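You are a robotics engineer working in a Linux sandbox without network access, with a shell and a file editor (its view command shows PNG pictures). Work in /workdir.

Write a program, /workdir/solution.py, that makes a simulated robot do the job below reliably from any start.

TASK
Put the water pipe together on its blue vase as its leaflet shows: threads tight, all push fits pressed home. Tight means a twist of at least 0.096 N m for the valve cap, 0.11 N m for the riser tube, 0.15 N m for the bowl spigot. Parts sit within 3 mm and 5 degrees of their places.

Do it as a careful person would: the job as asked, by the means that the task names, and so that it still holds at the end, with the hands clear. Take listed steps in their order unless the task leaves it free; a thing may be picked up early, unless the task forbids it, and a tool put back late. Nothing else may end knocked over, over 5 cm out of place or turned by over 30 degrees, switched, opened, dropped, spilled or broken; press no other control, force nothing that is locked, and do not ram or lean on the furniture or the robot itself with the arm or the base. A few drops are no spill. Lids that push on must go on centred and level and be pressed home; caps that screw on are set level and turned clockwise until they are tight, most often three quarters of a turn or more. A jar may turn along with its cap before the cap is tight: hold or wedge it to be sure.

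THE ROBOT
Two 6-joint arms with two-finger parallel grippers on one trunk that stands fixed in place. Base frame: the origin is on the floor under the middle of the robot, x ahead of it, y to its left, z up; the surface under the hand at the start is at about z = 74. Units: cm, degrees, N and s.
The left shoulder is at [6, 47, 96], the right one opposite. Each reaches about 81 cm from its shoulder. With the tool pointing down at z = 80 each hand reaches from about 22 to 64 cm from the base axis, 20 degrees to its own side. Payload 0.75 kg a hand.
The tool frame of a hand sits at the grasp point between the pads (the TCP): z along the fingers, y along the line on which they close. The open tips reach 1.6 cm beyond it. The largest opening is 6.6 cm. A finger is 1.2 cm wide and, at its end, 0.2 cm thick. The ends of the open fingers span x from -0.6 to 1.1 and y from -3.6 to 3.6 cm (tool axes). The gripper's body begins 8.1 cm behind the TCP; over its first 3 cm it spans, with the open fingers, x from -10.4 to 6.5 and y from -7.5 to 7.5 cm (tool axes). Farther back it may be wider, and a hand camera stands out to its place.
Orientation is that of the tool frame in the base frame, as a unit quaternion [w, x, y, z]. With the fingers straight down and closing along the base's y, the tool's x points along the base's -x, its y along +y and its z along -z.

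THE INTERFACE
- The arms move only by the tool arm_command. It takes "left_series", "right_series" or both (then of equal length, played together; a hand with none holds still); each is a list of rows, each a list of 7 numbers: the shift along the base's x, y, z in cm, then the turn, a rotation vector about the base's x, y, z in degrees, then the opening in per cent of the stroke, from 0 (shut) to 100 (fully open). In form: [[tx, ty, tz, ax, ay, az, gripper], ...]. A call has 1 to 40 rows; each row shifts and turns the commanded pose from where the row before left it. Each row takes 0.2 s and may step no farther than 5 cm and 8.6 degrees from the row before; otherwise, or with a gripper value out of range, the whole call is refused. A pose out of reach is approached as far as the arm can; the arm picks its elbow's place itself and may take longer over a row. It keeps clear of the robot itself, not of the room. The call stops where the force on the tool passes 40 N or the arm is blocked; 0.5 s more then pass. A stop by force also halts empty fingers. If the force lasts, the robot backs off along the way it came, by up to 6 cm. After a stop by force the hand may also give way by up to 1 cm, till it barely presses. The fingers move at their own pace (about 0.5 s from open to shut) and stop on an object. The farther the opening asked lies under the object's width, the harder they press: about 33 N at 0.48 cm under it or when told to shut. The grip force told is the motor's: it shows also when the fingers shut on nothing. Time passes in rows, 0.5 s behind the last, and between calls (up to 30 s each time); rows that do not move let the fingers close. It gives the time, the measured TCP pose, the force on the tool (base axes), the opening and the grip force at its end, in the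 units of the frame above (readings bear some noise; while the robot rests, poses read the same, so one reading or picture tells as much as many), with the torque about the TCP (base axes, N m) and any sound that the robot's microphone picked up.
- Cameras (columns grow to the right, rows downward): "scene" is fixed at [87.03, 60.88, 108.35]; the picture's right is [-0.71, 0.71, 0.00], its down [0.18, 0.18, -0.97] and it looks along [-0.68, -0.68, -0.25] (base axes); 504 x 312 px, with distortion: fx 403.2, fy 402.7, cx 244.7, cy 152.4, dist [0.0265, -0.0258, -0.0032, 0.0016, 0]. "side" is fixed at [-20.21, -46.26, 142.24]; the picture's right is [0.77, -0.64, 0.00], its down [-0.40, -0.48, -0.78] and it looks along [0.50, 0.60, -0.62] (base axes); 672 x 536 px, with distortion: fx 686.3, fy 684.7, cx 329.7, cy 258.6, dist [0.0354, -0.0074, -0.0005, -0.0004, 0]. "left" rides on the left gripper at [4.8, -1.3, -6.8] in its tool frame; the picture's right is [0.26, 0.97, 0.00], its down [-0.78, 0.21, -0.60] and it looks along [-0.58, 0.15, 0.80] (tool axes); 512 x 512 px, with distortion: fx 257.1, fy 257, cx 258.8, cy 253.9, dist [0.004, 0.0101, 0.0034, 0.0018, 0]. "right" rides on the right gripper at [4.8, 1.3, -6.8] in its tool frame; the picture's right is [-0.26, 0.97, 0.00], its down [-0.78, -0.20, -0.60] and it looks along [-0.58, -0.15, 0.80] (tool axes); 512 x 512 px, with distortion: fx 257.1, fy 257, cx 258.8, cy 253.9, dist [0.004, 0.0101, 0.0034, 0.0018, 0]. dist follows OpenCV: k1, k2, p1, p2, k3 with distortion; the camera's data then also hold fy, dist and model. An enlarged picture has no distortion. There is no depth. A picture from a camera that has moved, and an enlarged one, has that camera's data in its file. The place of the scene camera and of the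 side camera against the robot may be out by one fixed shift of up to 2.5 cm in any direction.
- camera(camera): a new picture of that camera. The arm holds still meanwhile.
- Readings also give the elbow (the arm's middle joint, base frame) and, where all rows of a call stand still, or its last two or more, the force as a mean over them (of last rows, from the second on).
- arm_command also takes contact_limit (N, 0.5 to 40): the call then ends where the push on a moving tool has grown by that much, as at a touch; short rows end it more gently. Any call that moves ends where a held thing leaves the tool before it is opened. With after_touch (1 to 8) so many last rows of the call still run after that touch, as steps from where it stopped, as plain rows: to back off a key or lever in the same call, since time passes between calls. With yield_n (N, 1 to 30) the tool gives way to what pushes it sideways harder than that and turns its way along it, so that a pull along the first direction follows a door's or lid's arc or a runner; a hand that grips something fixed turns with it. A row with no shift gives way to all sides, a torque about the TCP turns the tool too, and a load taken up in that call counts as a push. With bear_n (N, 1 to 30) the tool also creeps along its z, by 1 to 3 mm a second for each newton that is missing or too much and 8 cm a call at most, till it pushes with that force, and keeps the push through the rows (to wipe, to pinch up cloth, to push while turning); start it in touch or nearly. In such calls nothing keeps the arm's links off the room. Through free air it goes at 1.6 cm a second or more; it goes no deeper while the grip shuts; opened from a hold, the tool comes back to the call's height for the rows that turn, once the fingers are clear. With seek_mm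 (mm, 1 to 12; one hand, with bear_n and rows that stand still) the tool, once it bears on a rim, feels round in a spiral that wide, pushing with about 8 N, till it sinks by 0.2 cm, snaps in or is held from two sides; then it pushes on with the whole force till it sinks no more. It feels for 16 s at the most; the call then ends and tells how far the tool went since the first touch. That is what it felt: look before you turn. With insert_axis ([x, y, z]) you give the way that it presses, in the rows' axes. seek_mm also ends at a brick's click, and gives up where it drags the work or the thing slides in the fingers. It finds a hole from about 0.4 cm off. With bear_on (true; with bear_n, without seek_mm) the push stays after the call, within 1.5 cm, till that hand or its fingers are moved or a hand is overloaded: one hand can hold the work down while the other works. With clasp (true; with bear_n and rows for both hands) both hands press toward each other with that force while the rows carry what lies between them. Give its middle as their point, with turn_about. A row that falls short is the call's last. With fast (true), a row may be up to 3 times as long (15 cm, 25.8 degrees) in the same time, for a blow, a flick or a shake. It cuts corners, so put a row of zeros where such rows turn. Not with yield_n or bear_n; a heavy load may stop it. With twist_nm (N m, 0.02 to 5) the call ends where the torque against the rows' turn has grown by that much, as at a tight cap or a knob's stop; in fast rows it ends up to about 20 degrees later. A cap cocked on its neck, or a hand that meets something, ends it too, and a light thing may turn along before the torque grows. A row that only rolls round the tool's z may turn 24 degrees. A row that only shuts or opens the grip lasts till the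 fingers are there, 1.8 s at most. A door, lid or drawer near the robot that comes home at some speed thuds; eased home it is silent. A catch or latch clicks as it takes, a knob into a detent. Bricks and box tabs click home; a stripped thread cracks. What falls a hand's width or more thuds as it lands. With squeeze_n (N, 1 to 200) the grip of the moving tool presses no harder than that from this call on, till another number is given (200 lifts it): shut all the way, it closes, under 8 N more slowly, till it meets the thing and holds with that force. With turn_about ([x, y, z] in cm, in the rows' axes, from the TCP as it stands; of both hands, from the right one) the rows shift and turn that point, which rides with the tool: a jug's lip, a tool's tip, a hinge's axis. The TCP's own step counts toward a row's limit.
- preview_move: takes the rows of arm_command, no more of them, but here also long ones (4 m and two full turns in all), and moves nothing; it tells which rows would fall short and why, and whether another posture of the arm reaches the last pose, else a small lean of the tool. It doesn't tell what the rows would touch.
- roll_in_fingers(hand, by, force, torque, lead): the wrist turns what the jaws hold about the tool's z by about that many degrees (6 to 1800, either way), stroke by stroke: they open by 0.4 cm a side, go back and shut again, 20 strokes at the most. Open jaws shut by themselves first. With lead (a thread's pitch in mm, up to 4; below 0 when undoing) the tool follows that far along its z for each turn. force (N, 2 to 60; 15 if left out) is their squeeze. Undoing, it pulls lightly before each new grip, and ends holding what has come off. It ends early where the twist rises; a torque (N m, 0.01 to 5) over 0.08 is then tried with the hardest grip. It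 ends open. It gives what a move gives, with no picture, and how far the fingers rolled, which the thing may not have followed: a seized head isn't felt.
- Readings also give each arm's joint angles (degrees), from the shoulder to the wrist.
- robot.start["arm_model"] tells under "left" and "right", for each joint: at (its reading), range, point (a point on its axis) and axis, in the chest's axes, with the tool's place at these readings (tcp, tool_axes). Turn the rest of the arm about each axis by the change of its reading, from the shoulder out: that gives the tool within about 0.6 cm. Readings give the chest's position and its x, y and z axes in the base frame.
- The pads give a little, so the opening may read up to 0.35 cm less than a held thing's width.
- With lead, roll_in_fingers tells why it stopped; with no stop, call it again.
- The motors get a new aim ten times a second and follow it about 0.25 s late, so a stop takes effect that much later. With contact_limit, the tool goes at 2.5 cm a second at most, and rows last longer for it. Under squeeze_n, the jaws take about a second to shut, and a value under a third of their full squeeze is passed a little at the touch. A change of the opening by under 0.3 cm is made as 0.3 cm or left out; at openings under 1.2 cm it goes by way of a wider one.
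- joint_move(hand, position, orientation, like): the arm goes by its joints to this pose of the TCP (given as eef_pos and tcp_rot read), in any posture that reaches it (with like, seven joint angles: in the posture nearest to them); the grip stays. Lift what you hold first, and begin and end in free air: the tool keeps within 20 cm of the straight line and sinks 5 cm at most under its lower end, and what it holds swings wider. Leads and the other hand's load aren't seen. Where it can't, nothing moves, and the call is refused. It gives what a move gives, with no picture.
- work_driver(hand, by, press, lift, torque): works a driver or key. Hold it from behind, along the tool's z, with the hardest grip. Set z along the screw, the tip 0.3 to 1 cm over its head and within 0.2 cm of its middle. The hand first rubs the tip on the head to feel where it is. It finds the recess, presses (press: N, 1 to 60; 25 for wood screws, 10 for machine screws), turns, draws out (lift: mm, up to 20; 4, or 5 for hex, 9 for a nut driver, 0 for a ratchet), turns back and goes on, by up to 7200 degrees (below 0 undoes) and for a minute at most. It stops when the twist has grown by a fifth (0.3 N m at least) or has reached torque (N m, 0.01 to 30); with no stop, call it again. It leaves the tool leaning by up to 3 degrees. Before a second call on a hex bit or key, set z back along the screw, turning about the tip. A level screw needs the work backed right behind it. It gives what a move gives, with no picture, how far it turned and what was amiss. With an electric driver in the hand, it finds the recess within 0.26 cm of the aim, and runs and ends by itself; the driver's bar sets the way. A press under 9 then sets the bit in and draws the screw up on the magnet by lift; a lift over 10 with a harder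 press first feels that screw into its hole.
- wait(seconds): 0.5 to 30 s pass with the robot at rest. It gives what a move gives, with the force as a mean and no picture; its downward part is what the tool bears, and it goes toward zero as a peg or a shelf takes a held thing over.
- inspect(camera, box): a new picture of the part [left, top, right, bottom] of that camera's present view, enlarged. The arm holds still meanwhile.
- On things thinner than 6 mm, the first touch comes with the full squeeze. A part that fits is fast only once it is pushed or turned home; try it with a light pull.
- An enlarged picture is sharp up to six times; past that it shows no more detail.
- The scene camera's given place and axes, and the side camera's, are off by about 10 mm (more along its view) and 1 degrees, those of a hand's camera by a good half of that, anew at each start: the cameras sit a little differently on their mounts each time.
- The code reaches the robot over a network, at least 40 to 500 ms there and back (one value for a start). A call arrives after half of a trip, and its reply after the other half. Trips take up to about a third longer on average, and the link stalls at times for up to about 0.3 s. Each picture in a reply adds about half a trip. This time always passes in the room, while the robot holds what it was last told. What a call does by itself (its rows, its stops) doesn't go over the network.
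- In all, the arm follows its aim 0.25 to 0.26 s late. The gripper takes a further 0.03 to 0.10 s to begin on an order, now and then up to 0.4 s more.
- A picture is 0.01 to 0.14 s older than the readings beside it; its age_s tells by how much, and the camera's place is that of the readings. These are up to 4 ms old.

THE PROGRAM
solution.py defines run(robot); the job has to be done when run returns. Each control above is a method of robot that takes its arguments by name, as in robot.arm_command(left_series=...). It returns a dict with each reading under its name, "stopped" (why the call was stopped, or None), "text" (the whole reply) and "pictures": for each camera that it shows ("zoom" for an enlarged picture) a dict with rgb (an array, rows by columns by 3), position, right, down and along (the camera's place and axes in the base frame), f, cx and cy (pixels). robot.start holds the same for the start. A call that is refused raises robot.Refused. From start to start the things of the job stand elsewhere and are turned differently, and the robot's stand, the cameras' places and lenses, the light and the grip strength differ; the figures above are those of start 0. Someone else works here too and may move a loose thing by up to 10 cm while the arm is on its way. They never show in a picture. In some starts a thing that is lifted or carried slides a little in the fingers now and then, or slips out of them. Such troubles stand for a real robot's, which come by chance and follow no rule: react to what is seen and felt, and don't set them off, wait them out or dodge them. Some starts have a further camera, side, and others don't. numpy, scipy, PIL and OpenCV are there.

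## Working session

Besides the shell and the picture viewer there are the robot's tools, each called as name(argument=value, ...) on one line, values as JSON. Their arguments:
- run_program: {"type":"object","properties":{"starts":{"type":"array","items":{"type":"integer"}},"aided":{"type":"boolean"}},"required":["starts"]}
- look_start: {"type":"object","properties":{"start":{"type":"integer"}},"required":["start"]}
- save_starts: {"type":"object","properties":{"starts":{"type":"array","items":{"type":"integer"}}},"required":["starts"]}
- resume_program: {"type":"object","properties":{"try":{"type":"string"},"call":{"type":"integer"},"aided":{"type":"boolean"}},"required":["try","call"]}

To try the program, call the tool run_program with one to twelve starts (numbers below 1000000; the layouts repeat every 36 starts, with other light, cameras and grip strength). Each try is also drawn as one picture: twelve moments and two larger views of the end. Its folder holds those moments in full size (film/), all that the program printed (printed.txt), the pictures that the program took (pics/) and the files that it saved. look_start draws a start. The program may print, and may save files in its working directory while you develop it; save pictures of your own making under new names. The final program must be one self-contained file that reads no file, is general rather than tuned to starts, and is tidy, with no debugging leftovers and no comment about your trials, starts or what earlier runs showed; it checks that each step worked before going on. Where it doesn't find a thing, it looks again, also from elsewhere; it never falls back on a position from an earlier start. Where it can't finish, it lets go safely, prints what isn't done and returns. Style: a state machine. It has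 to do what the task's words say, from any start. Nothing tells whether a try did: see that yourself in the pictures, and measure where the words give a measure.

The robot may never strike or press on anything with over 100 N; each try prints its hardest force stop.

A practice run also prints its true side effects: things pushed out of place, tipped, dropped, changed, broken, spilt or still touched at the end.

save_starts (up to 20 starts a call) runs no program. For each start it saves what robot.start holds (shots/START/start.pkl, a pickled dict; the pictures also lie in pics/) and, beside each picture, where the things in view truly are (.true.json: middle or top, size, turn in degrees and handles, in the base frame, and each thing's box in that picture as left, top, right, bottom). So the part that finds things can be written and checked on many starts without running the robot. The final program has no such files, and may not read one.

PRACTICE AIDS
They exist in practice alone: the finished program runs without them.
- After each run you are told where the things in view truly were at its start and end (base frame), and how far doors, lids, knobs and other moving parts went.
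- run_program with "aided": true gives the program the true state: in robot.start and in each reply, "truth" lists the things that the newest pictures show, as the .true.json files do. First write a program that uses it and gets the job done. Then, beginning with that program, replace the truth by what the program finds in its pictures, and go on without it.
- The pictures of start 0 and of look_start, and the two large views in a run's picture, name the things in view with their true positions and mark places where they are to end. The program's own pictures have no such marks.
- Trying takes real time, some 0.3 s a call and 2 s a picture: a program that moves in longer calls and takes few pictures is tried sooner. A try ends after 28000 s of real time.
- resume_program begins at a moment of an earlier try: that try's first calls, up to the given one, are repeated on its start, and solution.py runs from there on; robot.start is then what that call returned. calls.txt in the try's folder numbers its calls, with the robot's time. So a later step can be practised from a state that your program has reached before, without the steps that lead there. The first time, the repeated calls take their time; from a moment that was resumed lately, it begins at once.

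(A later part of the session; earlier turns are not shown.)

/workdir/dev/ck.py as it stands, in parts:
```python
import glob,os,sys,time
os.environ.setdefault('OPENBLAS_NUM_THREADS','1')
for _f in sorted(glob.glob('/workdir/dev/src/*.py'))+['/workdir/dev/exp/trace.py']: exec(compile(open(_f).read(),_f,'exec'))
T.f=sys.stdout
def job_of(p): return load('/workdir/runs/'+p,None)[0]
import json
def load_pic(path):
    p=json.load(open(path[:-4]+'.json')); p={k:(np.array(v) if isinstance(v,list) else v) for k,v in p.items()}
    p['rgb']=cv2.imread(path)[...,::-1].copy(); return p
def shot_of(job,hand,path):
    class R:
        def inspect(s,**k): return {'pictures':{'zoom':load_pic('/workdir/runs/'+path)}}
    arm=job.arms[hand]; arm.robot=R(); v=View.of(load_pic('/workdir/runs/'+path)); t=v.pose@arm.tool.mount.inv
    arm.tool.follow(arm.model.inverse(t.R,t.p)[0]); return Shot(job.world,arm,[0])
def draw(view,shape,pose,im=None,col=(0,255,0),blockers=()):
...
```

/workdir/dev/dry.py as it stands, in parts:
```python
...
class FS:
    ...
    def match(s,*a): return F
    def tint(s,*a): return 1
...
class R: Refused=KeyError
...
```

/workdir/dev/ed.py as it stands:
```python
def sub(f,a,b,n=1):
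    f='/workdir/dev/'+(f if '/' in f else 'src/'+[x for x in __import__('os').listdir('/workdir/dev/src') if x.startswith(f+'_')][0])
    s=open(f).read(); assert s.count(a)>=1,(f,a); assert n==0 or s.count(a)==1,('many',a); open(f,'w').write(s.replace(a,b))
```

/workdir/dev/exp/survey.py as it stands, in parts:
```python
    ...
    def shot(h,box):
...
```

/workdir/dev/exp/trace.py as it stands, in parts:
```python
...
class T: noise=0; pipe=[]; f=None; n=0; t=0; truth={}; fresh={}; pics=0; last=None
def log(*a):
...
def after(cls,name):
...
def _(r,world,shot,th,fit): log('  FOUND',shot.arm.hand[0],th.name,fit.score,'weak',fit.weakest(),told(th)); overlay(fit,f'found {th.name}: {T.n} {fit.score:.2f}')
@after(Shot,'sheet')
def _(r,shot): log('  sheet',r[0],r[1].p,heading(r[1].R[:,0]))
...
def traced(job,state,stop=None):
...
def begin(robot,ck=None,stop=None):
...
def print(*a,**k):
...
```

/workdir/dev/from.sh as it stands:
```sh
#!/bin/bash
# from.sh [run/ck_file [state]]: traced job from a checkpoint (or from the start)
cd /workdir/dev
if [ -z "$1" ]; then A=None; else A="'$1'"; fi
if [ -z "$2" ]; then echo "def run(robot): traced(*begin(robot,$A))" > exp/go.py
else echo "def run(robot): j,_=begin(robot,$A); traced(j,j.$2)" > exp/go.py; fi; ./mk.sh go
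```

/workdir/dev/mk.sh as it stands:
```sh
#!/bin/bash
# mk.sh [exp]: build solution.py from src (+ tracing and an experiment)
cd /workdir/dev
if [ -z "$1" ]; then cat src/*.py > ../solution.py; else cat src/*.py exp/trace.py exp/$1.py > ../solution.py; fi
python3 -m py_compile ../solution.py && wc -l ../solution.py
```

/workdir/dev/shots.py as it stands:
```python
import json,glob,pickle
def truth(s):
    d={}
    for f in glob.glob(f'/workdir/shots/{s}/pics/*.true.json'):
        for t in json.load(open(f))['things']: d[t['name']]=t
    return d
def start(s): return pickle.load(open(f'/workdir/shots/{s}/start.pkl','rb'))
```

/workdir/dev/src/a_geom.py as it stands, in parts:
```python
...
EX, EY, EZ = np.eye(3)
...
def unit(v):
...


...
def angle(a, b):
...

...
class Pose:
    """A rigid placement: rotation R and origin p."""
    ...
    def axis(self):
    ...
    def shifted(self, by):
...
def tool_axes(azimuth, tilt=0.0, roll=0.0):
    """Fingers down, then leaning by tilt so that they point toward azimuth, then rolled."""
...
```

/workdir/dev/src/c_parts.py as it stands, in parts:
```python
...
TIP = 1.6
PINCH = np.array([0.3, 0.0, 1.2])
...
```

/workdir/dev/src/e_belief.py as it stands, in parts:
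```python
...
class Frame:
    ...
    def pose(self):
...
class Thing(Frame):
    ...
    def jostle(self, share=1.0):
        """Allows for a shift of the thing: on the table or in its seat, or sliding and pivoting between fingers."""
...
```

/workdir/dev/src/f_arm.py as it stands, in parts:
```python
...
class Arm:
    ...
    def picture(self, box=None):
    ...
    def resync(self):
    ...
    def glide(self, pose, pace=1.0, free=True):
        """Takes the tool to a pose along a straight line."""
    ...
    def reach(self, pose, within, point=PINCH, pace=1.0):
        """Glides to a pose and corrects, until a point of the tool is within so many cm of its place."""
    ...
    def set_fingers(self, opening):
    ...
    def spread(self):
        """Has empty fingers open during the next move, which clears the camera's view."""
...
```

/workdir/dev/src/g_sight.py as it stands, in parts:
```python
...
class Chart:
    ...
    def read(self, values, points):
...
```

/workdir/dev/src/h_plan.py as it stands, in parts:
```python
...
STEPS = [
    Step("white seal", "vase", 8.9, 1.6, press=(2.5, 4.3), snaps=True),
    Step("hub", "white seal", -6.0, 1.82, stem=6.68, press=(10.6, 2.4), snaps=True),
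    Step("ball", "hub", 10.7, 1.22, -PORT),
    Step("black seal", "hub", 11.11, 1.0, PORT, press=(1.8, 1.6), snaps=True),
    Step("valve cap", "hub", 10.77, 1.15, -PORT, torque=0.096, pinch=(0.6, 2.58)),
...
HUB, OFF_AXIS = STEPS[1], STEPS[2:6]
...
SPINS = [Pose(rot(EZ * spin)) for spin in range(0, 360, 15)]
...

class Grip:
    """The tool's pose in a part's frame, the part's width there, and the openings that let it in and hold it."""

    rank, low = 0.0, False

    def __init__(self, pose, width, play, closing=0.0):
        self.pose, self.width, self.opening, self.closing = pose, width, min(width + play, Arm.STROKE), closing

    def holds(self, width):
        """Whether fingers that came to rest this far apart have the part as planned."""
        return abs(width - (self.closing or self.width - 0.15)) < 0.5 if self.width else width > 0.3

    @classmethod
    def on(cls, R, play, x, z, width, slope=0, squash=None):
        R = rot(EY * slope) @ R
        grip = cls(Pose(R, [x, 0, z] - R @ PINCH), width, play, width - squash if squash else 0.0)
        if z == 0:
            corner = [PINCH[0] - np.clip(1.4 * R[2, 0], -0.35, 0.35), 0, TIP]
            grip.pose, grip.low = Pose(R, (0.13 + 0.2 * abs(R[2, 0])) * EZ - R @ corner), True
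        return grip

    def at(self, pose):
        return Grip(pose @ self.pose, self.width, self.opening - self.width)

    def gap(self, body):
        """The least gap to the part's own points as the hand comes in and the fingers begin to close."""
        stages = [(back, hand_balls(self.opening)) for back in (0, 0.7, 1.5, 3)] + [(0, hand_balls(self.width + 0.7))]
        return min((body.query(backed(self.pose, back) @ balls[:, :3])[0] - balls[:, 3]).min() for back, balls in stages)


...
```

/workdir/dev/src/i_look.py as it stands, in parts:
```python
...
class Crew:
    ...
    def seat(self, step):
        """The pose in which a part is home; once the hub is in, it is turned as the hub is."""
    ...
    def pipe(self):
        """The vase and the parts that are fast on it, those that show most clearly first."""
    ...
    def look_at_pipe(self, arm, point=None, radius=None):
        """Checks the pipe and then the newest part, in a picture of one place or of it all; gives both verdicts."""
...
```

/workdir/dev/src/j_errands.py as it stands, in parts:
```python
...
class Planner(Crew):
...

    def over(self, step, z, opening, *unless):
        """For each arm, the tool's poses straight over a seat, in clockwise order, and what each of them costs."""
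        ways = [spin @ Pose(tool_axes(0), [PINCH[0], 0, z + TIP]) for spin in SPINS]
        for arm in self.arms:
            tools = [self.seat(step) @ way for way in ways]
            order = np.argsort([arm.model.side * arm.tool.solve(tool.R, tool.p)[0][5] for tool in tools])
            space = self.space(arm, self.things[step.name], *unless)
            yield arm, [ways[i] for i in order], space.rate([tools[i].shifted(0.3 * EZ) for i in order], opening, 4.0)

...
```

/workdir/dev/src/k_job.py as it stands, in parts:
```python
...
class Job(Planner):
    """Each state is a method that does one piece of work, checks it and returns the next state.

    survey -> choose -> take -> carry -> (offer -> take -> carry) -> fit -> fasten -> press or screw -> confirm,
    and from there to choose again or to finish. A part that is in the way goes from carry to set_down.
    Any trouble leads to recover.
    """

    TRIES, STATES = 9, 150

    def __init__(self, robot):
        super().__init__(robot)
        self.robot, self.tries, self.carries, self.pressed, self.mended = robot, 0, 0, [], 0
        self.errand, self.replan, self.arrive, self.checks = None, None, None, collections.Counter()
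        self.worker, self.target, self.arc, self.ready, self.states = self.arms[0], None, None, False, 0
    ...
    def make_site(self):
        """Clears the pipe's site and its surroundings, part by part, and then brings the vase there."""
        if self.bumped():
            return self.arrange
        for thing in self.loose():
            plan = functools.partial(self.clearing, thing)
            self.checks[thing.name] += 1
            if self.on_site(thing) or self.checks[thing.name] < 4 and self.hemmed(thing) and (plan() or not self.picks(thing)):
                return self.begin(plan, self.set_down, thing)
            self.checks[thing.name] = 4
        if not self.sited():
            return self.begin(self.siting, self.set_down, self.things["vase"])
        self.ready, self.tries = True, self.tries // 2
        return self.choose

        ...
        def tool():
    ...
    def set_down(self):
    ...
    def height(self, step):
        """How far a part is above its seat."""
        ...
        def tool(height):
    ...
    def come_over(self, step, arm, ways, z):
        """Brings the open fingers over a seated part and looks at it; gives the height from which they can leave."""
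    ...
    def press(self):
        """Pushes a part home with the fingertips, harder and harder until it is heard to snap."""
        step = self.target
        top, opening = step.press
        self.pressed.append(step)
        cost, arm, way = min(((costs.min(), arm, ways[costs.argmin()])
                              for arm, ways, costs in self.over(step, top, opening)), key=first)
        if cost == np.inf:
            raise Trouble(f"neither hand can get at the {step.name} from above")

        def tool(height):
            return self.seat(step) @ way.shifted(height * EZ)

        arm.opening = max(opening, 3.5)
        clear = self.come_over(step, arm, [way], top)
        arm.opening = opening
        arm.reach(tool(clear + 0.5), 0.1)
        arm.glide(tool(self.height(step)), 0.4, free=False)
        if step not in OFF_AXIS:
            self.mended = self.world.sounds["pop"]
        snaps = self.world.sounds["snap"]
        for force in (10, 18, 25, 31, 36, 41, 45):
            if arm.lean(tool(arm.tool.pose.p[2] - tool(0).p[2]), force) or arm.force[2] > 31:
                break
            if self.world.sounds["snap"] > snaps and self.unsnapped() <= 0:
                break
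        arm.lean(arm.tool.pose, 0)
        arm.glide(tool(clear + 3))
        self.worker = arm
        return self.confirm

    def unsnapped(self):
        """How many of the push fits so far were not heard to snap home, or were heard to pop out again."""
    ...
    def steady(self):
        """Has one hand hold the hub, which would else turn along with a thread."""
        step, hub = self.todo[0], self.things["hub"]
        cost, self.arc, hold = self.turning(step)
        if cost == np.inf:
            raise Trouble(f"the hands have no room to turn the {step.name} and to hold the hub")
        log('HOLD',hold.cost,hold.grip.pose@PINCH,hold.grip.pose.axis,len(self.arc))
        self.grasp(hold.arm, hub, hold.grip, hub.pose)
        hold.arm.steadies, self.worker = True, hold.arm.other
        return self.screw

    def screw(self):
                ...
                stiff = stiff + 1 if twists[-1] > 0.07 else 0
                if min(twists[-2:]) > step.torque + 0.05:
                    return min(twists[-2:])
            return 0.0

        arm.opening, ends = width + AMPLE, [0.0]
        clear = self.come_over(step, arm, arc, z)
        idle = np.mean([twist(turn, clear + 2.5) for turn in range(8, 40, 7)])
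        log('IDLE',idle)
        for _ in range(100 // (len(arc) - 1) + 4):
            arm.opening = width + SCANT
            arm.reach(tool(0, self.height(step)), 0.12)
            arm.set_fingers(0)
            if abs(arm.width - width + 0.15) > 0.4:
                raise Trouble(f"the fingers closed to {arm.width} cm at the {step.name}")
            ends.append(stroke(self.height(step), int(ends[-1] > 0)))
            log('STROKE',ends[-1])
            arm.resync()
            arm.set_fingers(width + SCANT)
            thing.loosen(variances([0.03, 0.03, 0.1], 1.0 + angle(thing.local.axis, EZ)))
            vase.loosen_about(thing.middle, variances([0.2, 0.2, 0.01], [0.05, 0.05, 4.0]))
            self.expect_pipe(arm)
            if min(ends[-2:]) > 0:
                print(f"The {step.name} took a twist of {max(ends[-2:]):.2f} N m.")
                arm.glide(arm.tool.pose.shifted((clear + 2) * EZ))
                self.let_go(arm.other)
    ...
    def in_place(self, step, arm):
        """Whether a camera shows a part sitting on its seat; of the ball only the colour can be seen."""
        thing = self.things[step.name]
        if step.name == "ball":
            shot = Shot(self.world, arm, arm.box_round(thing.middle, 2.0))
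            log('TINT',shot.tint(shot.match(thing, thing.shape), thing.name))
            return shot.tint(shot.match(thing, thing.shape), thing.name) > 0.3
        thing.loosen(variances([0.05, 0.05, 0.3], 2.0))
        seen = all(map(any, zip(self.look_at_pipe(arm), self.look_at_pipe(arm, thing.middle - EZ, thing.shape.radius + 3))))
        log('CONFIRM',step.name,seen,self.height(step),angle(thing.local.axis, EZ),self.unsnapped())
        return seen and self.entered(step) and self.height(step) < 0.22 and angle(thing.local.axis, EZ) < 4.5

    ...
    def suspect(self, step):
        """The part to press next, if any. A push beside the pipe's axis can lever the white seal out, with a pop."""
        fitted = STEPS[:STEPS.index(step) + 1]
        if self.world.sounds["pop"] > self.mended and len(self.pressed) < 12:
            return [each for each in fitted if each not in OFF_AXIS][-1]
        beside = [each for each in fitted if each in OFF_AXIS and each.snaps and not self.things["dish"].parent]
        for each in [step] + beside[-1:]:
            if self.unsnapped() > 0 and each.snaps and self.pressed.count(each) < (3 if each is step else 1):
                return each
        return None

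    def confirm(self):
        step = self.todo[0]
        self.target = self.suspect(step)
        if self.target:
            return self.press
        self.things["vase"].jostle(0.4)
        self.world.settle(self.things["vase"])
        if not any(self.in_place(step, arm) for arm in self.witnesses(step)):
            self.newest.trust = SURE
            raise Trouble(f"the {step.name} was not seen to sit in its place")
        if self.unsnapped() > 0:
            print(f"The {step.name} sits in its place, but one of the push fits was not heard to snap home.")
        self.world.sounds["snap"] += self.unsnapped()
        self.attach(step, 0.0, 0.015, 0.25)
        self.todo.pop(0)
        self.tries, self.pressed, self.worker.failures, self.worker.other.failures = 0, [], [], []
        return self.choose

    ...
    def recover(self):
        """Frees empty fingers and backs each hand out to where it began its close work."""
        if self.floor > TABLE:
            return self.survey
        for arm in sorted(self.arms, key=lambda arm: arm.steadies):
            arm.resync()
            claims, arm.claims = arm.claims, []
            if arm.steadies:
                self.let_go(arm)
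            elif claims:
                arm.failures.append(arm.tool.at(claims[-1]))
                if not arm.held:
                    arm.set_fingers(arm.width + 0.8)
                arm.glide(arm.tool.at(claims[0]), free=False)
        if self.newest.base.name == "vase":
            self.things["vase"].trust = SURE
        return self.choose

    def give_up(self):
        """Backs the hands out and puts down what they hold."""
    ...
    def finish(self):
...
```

```bash
cd /workdir/dev; cp -r src /tmp/src_bak3; cat > /tmp/e.py <<'EOF'
from ed import sub
sub('k',"""        log('HOLD',hold.cost,hold.grip.pose@PINCH,hold.grip.pose.axis,len(self.arc))
""","")
sub('k',"""        log('IDLE',idle)
""","")
sub('k',"""            log('STROKE',ends[-1])
""","")
sub('k',"""            log('TINT',shot.tint(shot.match(thing, thing.shape), thing.name))
""","")
sub('k',"""        log('CONFIRM',step.name,seen,self.height(step),angle(thing.local.axis, EZ),self.unsnapped())
""","")
sub('k',"""        self.tries, self.pressed, self.worker.failures, self.worker.other.failures = 0, [], [], []
""","""        self.tries, self.states, self.pressed, self.worker.failures, self.worker.other.failures = 0, 0, [], [], []
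""")
sub('k',"""        self.ready, self.tries = True, self.tries // 2
""","""        self.ready, self.tries, self.states = True, self.tries // 2, self.states // 2
""") if 0 else None
sub('k','''    survey -> choose -> take -> carry -> (offer -> take -> carry) -> fit -> fasten -> press or screw -> confirm,
    and from there to choose again or to finish. A part that is in the way goes from carry to set_down.
    Any trouble leads to recover.
''','''    survey -> arrange -> choose, which starts one of these chains; each of them leads back to choose:
        make_site -> take -> carry -> set_down       moves the vase, or a part that is in the way
        tug, swivel                                  drag a part into reach, turn the pipe
        take -> carry -> (offer -> take -> carry) -> fit    sets a part on its seat, if need be from hand to hand
        fasten -> (press | steady -> screw) -> confirm      makes it fast and looks that it is home
    When all parts are on, choose leads to finish. Any trouble leads to recover, and too much of it to give_up.
''')
sub('k',"""        cost, arm, way = min(((costs.min(), arm, ways[costs.argmin()])
                              for arm, ways, costs in self.over(step, top, opening)), key=first)
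""","""        cost, arm, way = min(((costs.min() + abs(tilt) / 3, arm, ways[costs.argmin()]) for tilt in (0, -12, 12, -24, 24)
                              for arm, ways, costs in self.over(step, top, opening, tilt=tilt)), key=first)
""")
sub('k','''        """Pushes a part home with the fingertips, harder and harder until it is heard to snap."""''',
'''        """Pushes a part home with the fingertips, harder and harder; beside the pipe's axis only until it snaps."""''')
sub('k',"""            if self.world.sounds["snap"] > snaps and self.unsnapped() <= 0:
                break
""","""            if step in OFF_AXIS and self.world.sounds["snap"] > snaps and self.unsnapped() <= 0:
                break
""")
sub('k',"""        fitted = STEPS[:STEPS.index(step) + 1]
        if self.world.sounds["pop"] > self.mended and len(self.pressed) < 12:
            return [each for each in fitted if each not in OFF_AXIS][-1]
        beside = [each for each in fitted if each in OFF_AXIS and each.snaps and not self.things["dish"].parent]
        for each in [step] + beside[-1:]:
            if self.unsnapped() > 0 and each.snaps and self.pressed.count(each) < (3 if each is step else 1):
                return each
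        return None
""","""        levered = self.world.sounds["pop"] > self.mended or any(each in OFF_AXIS for each in self.pressed[-1:])
        if levered and len(self.pressed) < 12:
            return [each for each in STEPS[:STEPS.index(step) + 1] if each not in OFF_AXIS][-1]
        return step if step.snaps and self.unsnapped() > 0 and self.pressed.count(step) < 2 else None
""")
sub('k',"""                arm.glide(arm.tool.at(claims[0]), free=False)
""","""                here, outside = arm.tool.pose, arm.tool.at(claims[0]).p
                out = unit(outside - arm.failures[-1].p)
                arm.glide(here.shifted(out * (out @ (outside - here.p))), free=False)
""")
sub('j','''    def over(self, step, z, opening, *unless):
        """For each arm, the tool's poses straight over a seat, in clockwise order, and what each of them costs."""
        ways = [spin @ Pose(tool_axes(0), [PINCH[0], 0, z + TIP]) for spin in SPINS]
''','''    def over(self, step, z, opening, *unless, tilt=0):
        """For each arm, the tool's poses over a seat, in clockwise order, and what each of them costs."""
        ways = [spin @ on_tiptoe(tool_axes(0, tilt), z) for spin in SPINS]
''')
sub('h',"""            corner = [PINCH[0] - np.clip(1.4 * R[2, 0], -0.35, 0.35), 0, TIP]
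            grip.pose, grip.low = Pose(R, (0.13 + 0.2 * abs(R[2, 0])) * EZ - R @ corner), True
""","""            grip.pose, grip.low = on_tiptoe(R, 0.13 + 0.2 * abs(R[2, 0])), True
""")
sub('h','''class Grip:
''','''def on_tiptoe(R, z):
    """The tool's pose with these axes in which the lowest edge of the fingertips is at this height on a part's axis."""
    return Pose(R, z * EZ - R @ [PINCH[0] - np.clip(1.4 * R[2, 0], -0.35, 0.35), 0, TIP])


class Grip:
''')
sub('exp/trace.py',"""@after(Shot,'sheet')""","""@after(Planner,'turning')
def _(r,job,step):
    if r[2]: log('HOLD',r[2].cost,r[2].grip.pose@PINCH,r[2].grip.pose.axis,len(r[1]))
@after(Job,'in_place')
def _(r,job,step,arm): log('CONFIRM',step.name,bool(r),job.height(step),angle(job.things[step.name].local.axis,EZ),job.unsnapped())
@after(Shot,'sheet')""")
EOF
python3 -c "exec(open('/tmp/e.py').read())"; grep -n "log(" src/*.py | grep -v "np.log"; cat dry36.py; cat dry.py | head -60; ./from.sh
```

```text
"""Dry runs seeded from the truth: dry36.py starts..."""
import dry,io,contextlib as cl
from dry import *
from shots import truth,start
class RB:
    Refused=KeyError
    def __init__(s,st): s.start=st
def seed(s):
    j=Job(RB(start(s))); Tt=truth(s); rng=np.random.default_rng(s); b=np.array(Tt['valve ball']['centre'])*[1,1,0]+74*EZ
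    def put(n,p): j.things[n].put(p,variances(.1,1)); j.things[n].trust=1; j.things[n].sightings=[EZ]
    put('rack',Pose(p=b)); put('block',Pose(p=b+[-13.5,-14.5,0])); put('leaflet',Pose(p=b+[31.5,-18,0]))
    for n,t in sorted(Tt.items(),key=lambda x:x[0] in('riser tube','bowl spigot')):
        if n not in NAME: continue
        n=NAME[n]; tree=j.space(j.arms[0]).tree; c=[]
        for k in range(12):
            h={'hub':t['yaw']-90,'hose spigot':t['yaw']}.get(n,rng.uniform(0,360))
            R=rot(EZ*h)@rot(EY*t['tilt'])@rot(EZ*(100 if n=='hub' else 0)); p=Pose(R,t['centre']-R@SHAPES[n].middle)
            c.append((min(tree.query(cloud(n,p))[0].min(),1),p))
        put(n,max(c,key=first)[1])
    j.floor=TABLE; j.fence(); return j
def fa(s,t): t.trust=1
Crew.find_again=fa
if __name__=='__main__':
  for s in map(int,sys.argv[1:]):
    j=dry.JJ=seed(s); o=io.StringIO(); t0=time.process_time()
    with cl.redirect_stdout(o): T.f=o; traced(j,j.arrange)
    L=o.getvalue().split('\n'); open(f'/tmp/dry_{s}.txt','w').write(o.getvalue())
    er=[l.split('ERRAND ')[1] for l in L if 'ERRAND' in l]; big=[' '.join(re.match(r'\w+ ([a-z ]+) (\d+)',e).groups()) for e in er if float(re.search(r'\d+\.\d+',e)[0])>14]
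    builtins.print(s,f'{time.process_time()-t0:.0f}s',j.things['vase'].pose.p[:2].round(),'down',sum('STATE set_down' in l for l in L),'tug',sum('STATE tug' in l for l in L),'offer',sum('STATE offer' in l for l in L),big,collections.Counter(l[:70] for l in L if l.startswith(("In '","Not")) or 'Error' in l).most_common(),flush=True)
"""Dry run from a checkpoint: perfect arms, no pictures."""
from ck import *
import ck
G=ck.__dict__
def play(arm,aims,pace,**k):
    T.n+=1; arm.aim=aims[-1]; m=arm.tool.motors
    if sys._getframe(1).f_code.co_name=='lean': arm.sounds['snap']+=1; return
    for _ in range(4): m=m+arm.aim-arm.lead(m)
    arm.tool.follow(m); e=JJ.errand
    arm.width=max(arm.opening,(lambda g:g.closing or g.width or 1)(sys._getframe(2).f_locals['grip']) if sys._getframe(2).f_code.co_name=='grasp' else arm.width if arm.busy else 0)
    if sys._getframe(2).f_code.co_name=='screw' and not arm.opening: arm.width=JJ.todo[0].pinch[1]
    arm.torque=np.array([0,0,.4*(arm.opening==0)])
Arm.play=play
class F: score=.8; share=.9
Crew.look=lambda *a: F
def lap(s,*a):
    if sys._getframe(1).f_code.co_name=='in_place': s.attach(s.todo[0],0,.02,.3)
    return True,F
Crew.look_at_pipe=lap
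class FS:
    def __init__(s,*a): pass
    def match(s,*a): return F
    def tint(s,*a): return 1
G['Shot']=FS
Crew.search=lambda *a:0
class R: Refused=KeyError
G['save']=lambda *a:0
if __name__=='__main__':
    JJ,state=load('/workdir/runs/'+sys.argv[1],R()); JJ.robot=R()
    traced(JJ,getattr(JJ,sys.argv[2] if len(sys.argv)>2 else state))
2861 ../solution.py
```

```bash
cd /workdir/dev; cat exp/pop.py; (timeout 400 ./d36 6 28 > /tmp/d.txt 2>&1; cat /tmp/d.txt); python3 -c "
from shots import start
for s in (6,13): print(start(s)['left_eef_pos'])"; ./rg 039_start6 0 2000 | grep "PULL\|Z \|heard" | tail -12
```

```text
def run(robot):
    j,st=begin(robot); traced(j,st,lambda j,s: j.todo[0].name=='ball')
    if j.todo[0].name!='ball': return
    def Z(tag,arm):
        arm.picture(); log('EXP',tag,*[f"{n[:5]} {t['foot_top_z'][0]}/{t['centre'][2]}/{t['foot_top_z'][1]}" for n,t in T.fresh.items() if n in('vase','white seal','hub')])
    cost,arm,way=min(((c,a,w) for a,ws,cs in j.over(HUB,9.6,6.6,*j.pipe()) for w,c in zip(ws,cs) if abs(w.R[1,1])>.99),key=first)
    arm.opening=4; j.come_over(HUB,arm,[way],9.6)
    tool=lambda x,z: j.seat(HUB)@way.shifted([x,0,z-9.6])
    def relook():
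        arm.opening=6; arm.glide(tool(0,15)); j.things['vase'].jostle(.5); j.look_at_pipe(arm)
    def press(x,z,op,tag):
        arm.opening=op; arm.reach(tool(x,13),.1); arm.glide(tool(x,z+.05),.4,free=False); out=[]
        for f in (8,13,18,23,28,34,40):
            arm.lean(tool(x,z+arm.tool.pose.p[2]-tool(x,z).p[2]),f); out.append(f"{arm.force[2]:.0f}N {10*(arm.tool.pose.p[2]-tool(x,z).p[2]):.1f} {T.last.get('heard') or ''}")
            if arm.force[2]>30: break
        arm.lean(arm.tool.pose,0); out.append(T.last.get('heard') or ''); arm.glide(tool(x,13.5)); relook(); Z(tag+' '+'|'.join(out),arm)
    def pull(tag):
        arm.opening=6.6; arm.reach(tool(0,9.6),.12); arm.set_fingers(0); p=arm.tool.pose; s=dict(j.world.sounds)
        arm.glide(p.shifted(1.8*EZ),.3,free=False); Z(f'  PULL {tag} {arm.force[2]} {T.last.get("heard")}',arm)
        arm.glide(p.shifted(-.1*EZ),.3,free=False); arm.resync(); arm.set_fingers(6.6); relook(); Z(f'  after {s==dict(j.world.sounds)}',arm)
    pull('home0')
    for k in range(5):
        press(PORT,12.11,1.9,f'off{k}')
        if k in(0,3): pull('popped')
        press(0,10.6,2.4,f'axis{k}')
        if k in(1,2,4): pull('home')
6 44s [ 41. -14.] down 0 tug 0 offer 1 [] []
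28 48s [38.  8.] down 2 tug 0 offer 0 [] []
[34.5, 7.42, 102.85]
[33.17, 12.24, 101.44]
218 r 5 [41.22 -13.07 86.85] F [1.3 0.6 19.] w 4.3 0.1 {'heard': 'snap'}
221 Z white 82.9/84.2/85.4
222 Z white 82.9/84.2/85.4
278 r 4 [41.12 -13.22 89.11] F [2.3 0.9 22.5] w 2.36 0.1 {'heard': 'snap'}
281 Z white 82.9/84.2/85.4 hub 76.9/83.0/89.0
282 Z white 82.9/84.2/85.4 hub 76.9/83.0/89.0
293 EXP PULL home0 -10.8 None vase 74.6/80.0/85.5 white 83.6/84.9/86.3 hub 77.5/83.7/89.9
316 EXP PULL popped -11.1 None vase 74.4/79.8/85.3 white 83.4/84.7/86.1 hub 77.3/83.5/89.7
366 EXP PULL home -11.6 None vase 74.4/79.9/85.3 white 83.5/84.8/86.1 hub 77.4/83.6/89.8
404 EXP PULL home -11.8 None vase 74.1/79.6/85.1 white 83.2/84.5/85.9 hub 77.1/83.4/89.6
433 EXP PULL popped -13.8 None vase 74.2/79.7/85.1 white 83.2/84.6/85.9 hub 77.2/83.4/89.6
485 EXP PULL home -12.2 None vase 74.3/79.9/85.4 white 83.4/84.8/86.1 hub 77.4/83.6/89.8
```

```bash
cd /workdir/dev; cat > exp/pop2.py <<'EOF'
def run(robot):
    if robot.start['left_eef_pos']!=[34.5, 7.42, 102.85]: return traced(*begin(robot))
    j,st=begin(robot); traced(j,st,lambda j,s: j.todo[0].name=='riser')
    if j.todo[0].name!='riser': return
    def Z(tag,arm):
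        arm.picture(); log('EXP',tag,dict(j.world.sounds),*[f"{n[:5]} {t['foot_top_z'][0]}/{t['centre'][2]}/{t['foot_top_z'][1]}" for n,t in T.fresh.items() if n in('vase','white seal','hub')])
    def pull(tag):
        cost,arm,way=min(((c,a,w) for a,ws,cs in j.over(HUB,9.6,6.6,*j.pipe()) for w,c in zip(ws,cs) if abs(w.R[1,1])>.99),key=first)
        tool=lambda z: j.seat(HUB)@way.shifted([0,0,z-9.6])
        arm.spread(); j.come_over(HUB,arm,[way],9.6-2); Z('before '+tag,arm)
        arm.reach(tool(9.6),.12); arm.set_fingers(0); p=arm.tool.pose
        arm.glide(p.shifted(1.7*EZ),.3,free=False); Z(f'  PULL {tag} {arm.force[2]}',arm)
        arm.glide(p.shifted(.1*EZ),.3,free=False); arm.resync(); arm.set_fingers(6.6); arm.glide(tool(17)); j.things['vase'].jostle(.5); j.look_at_pipe(arm); Z('  after',arm)
    try:
        for k in range(3):
            j.target=STEPS[5]; j.press(); pull(f'side{k}')
            j.target=HUB; j.press(); pull(f'axis{k}')
    except Exception: log(traceback.format_exc())
    j.finish()
EOF
./mk.sh pop2
free -m
```

```text
2879 ../solution.py
               total        used        free      shared  buff/cache   available
Mem:            3984         403        3498          13         351        3580
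Swap:              0           0           0
```

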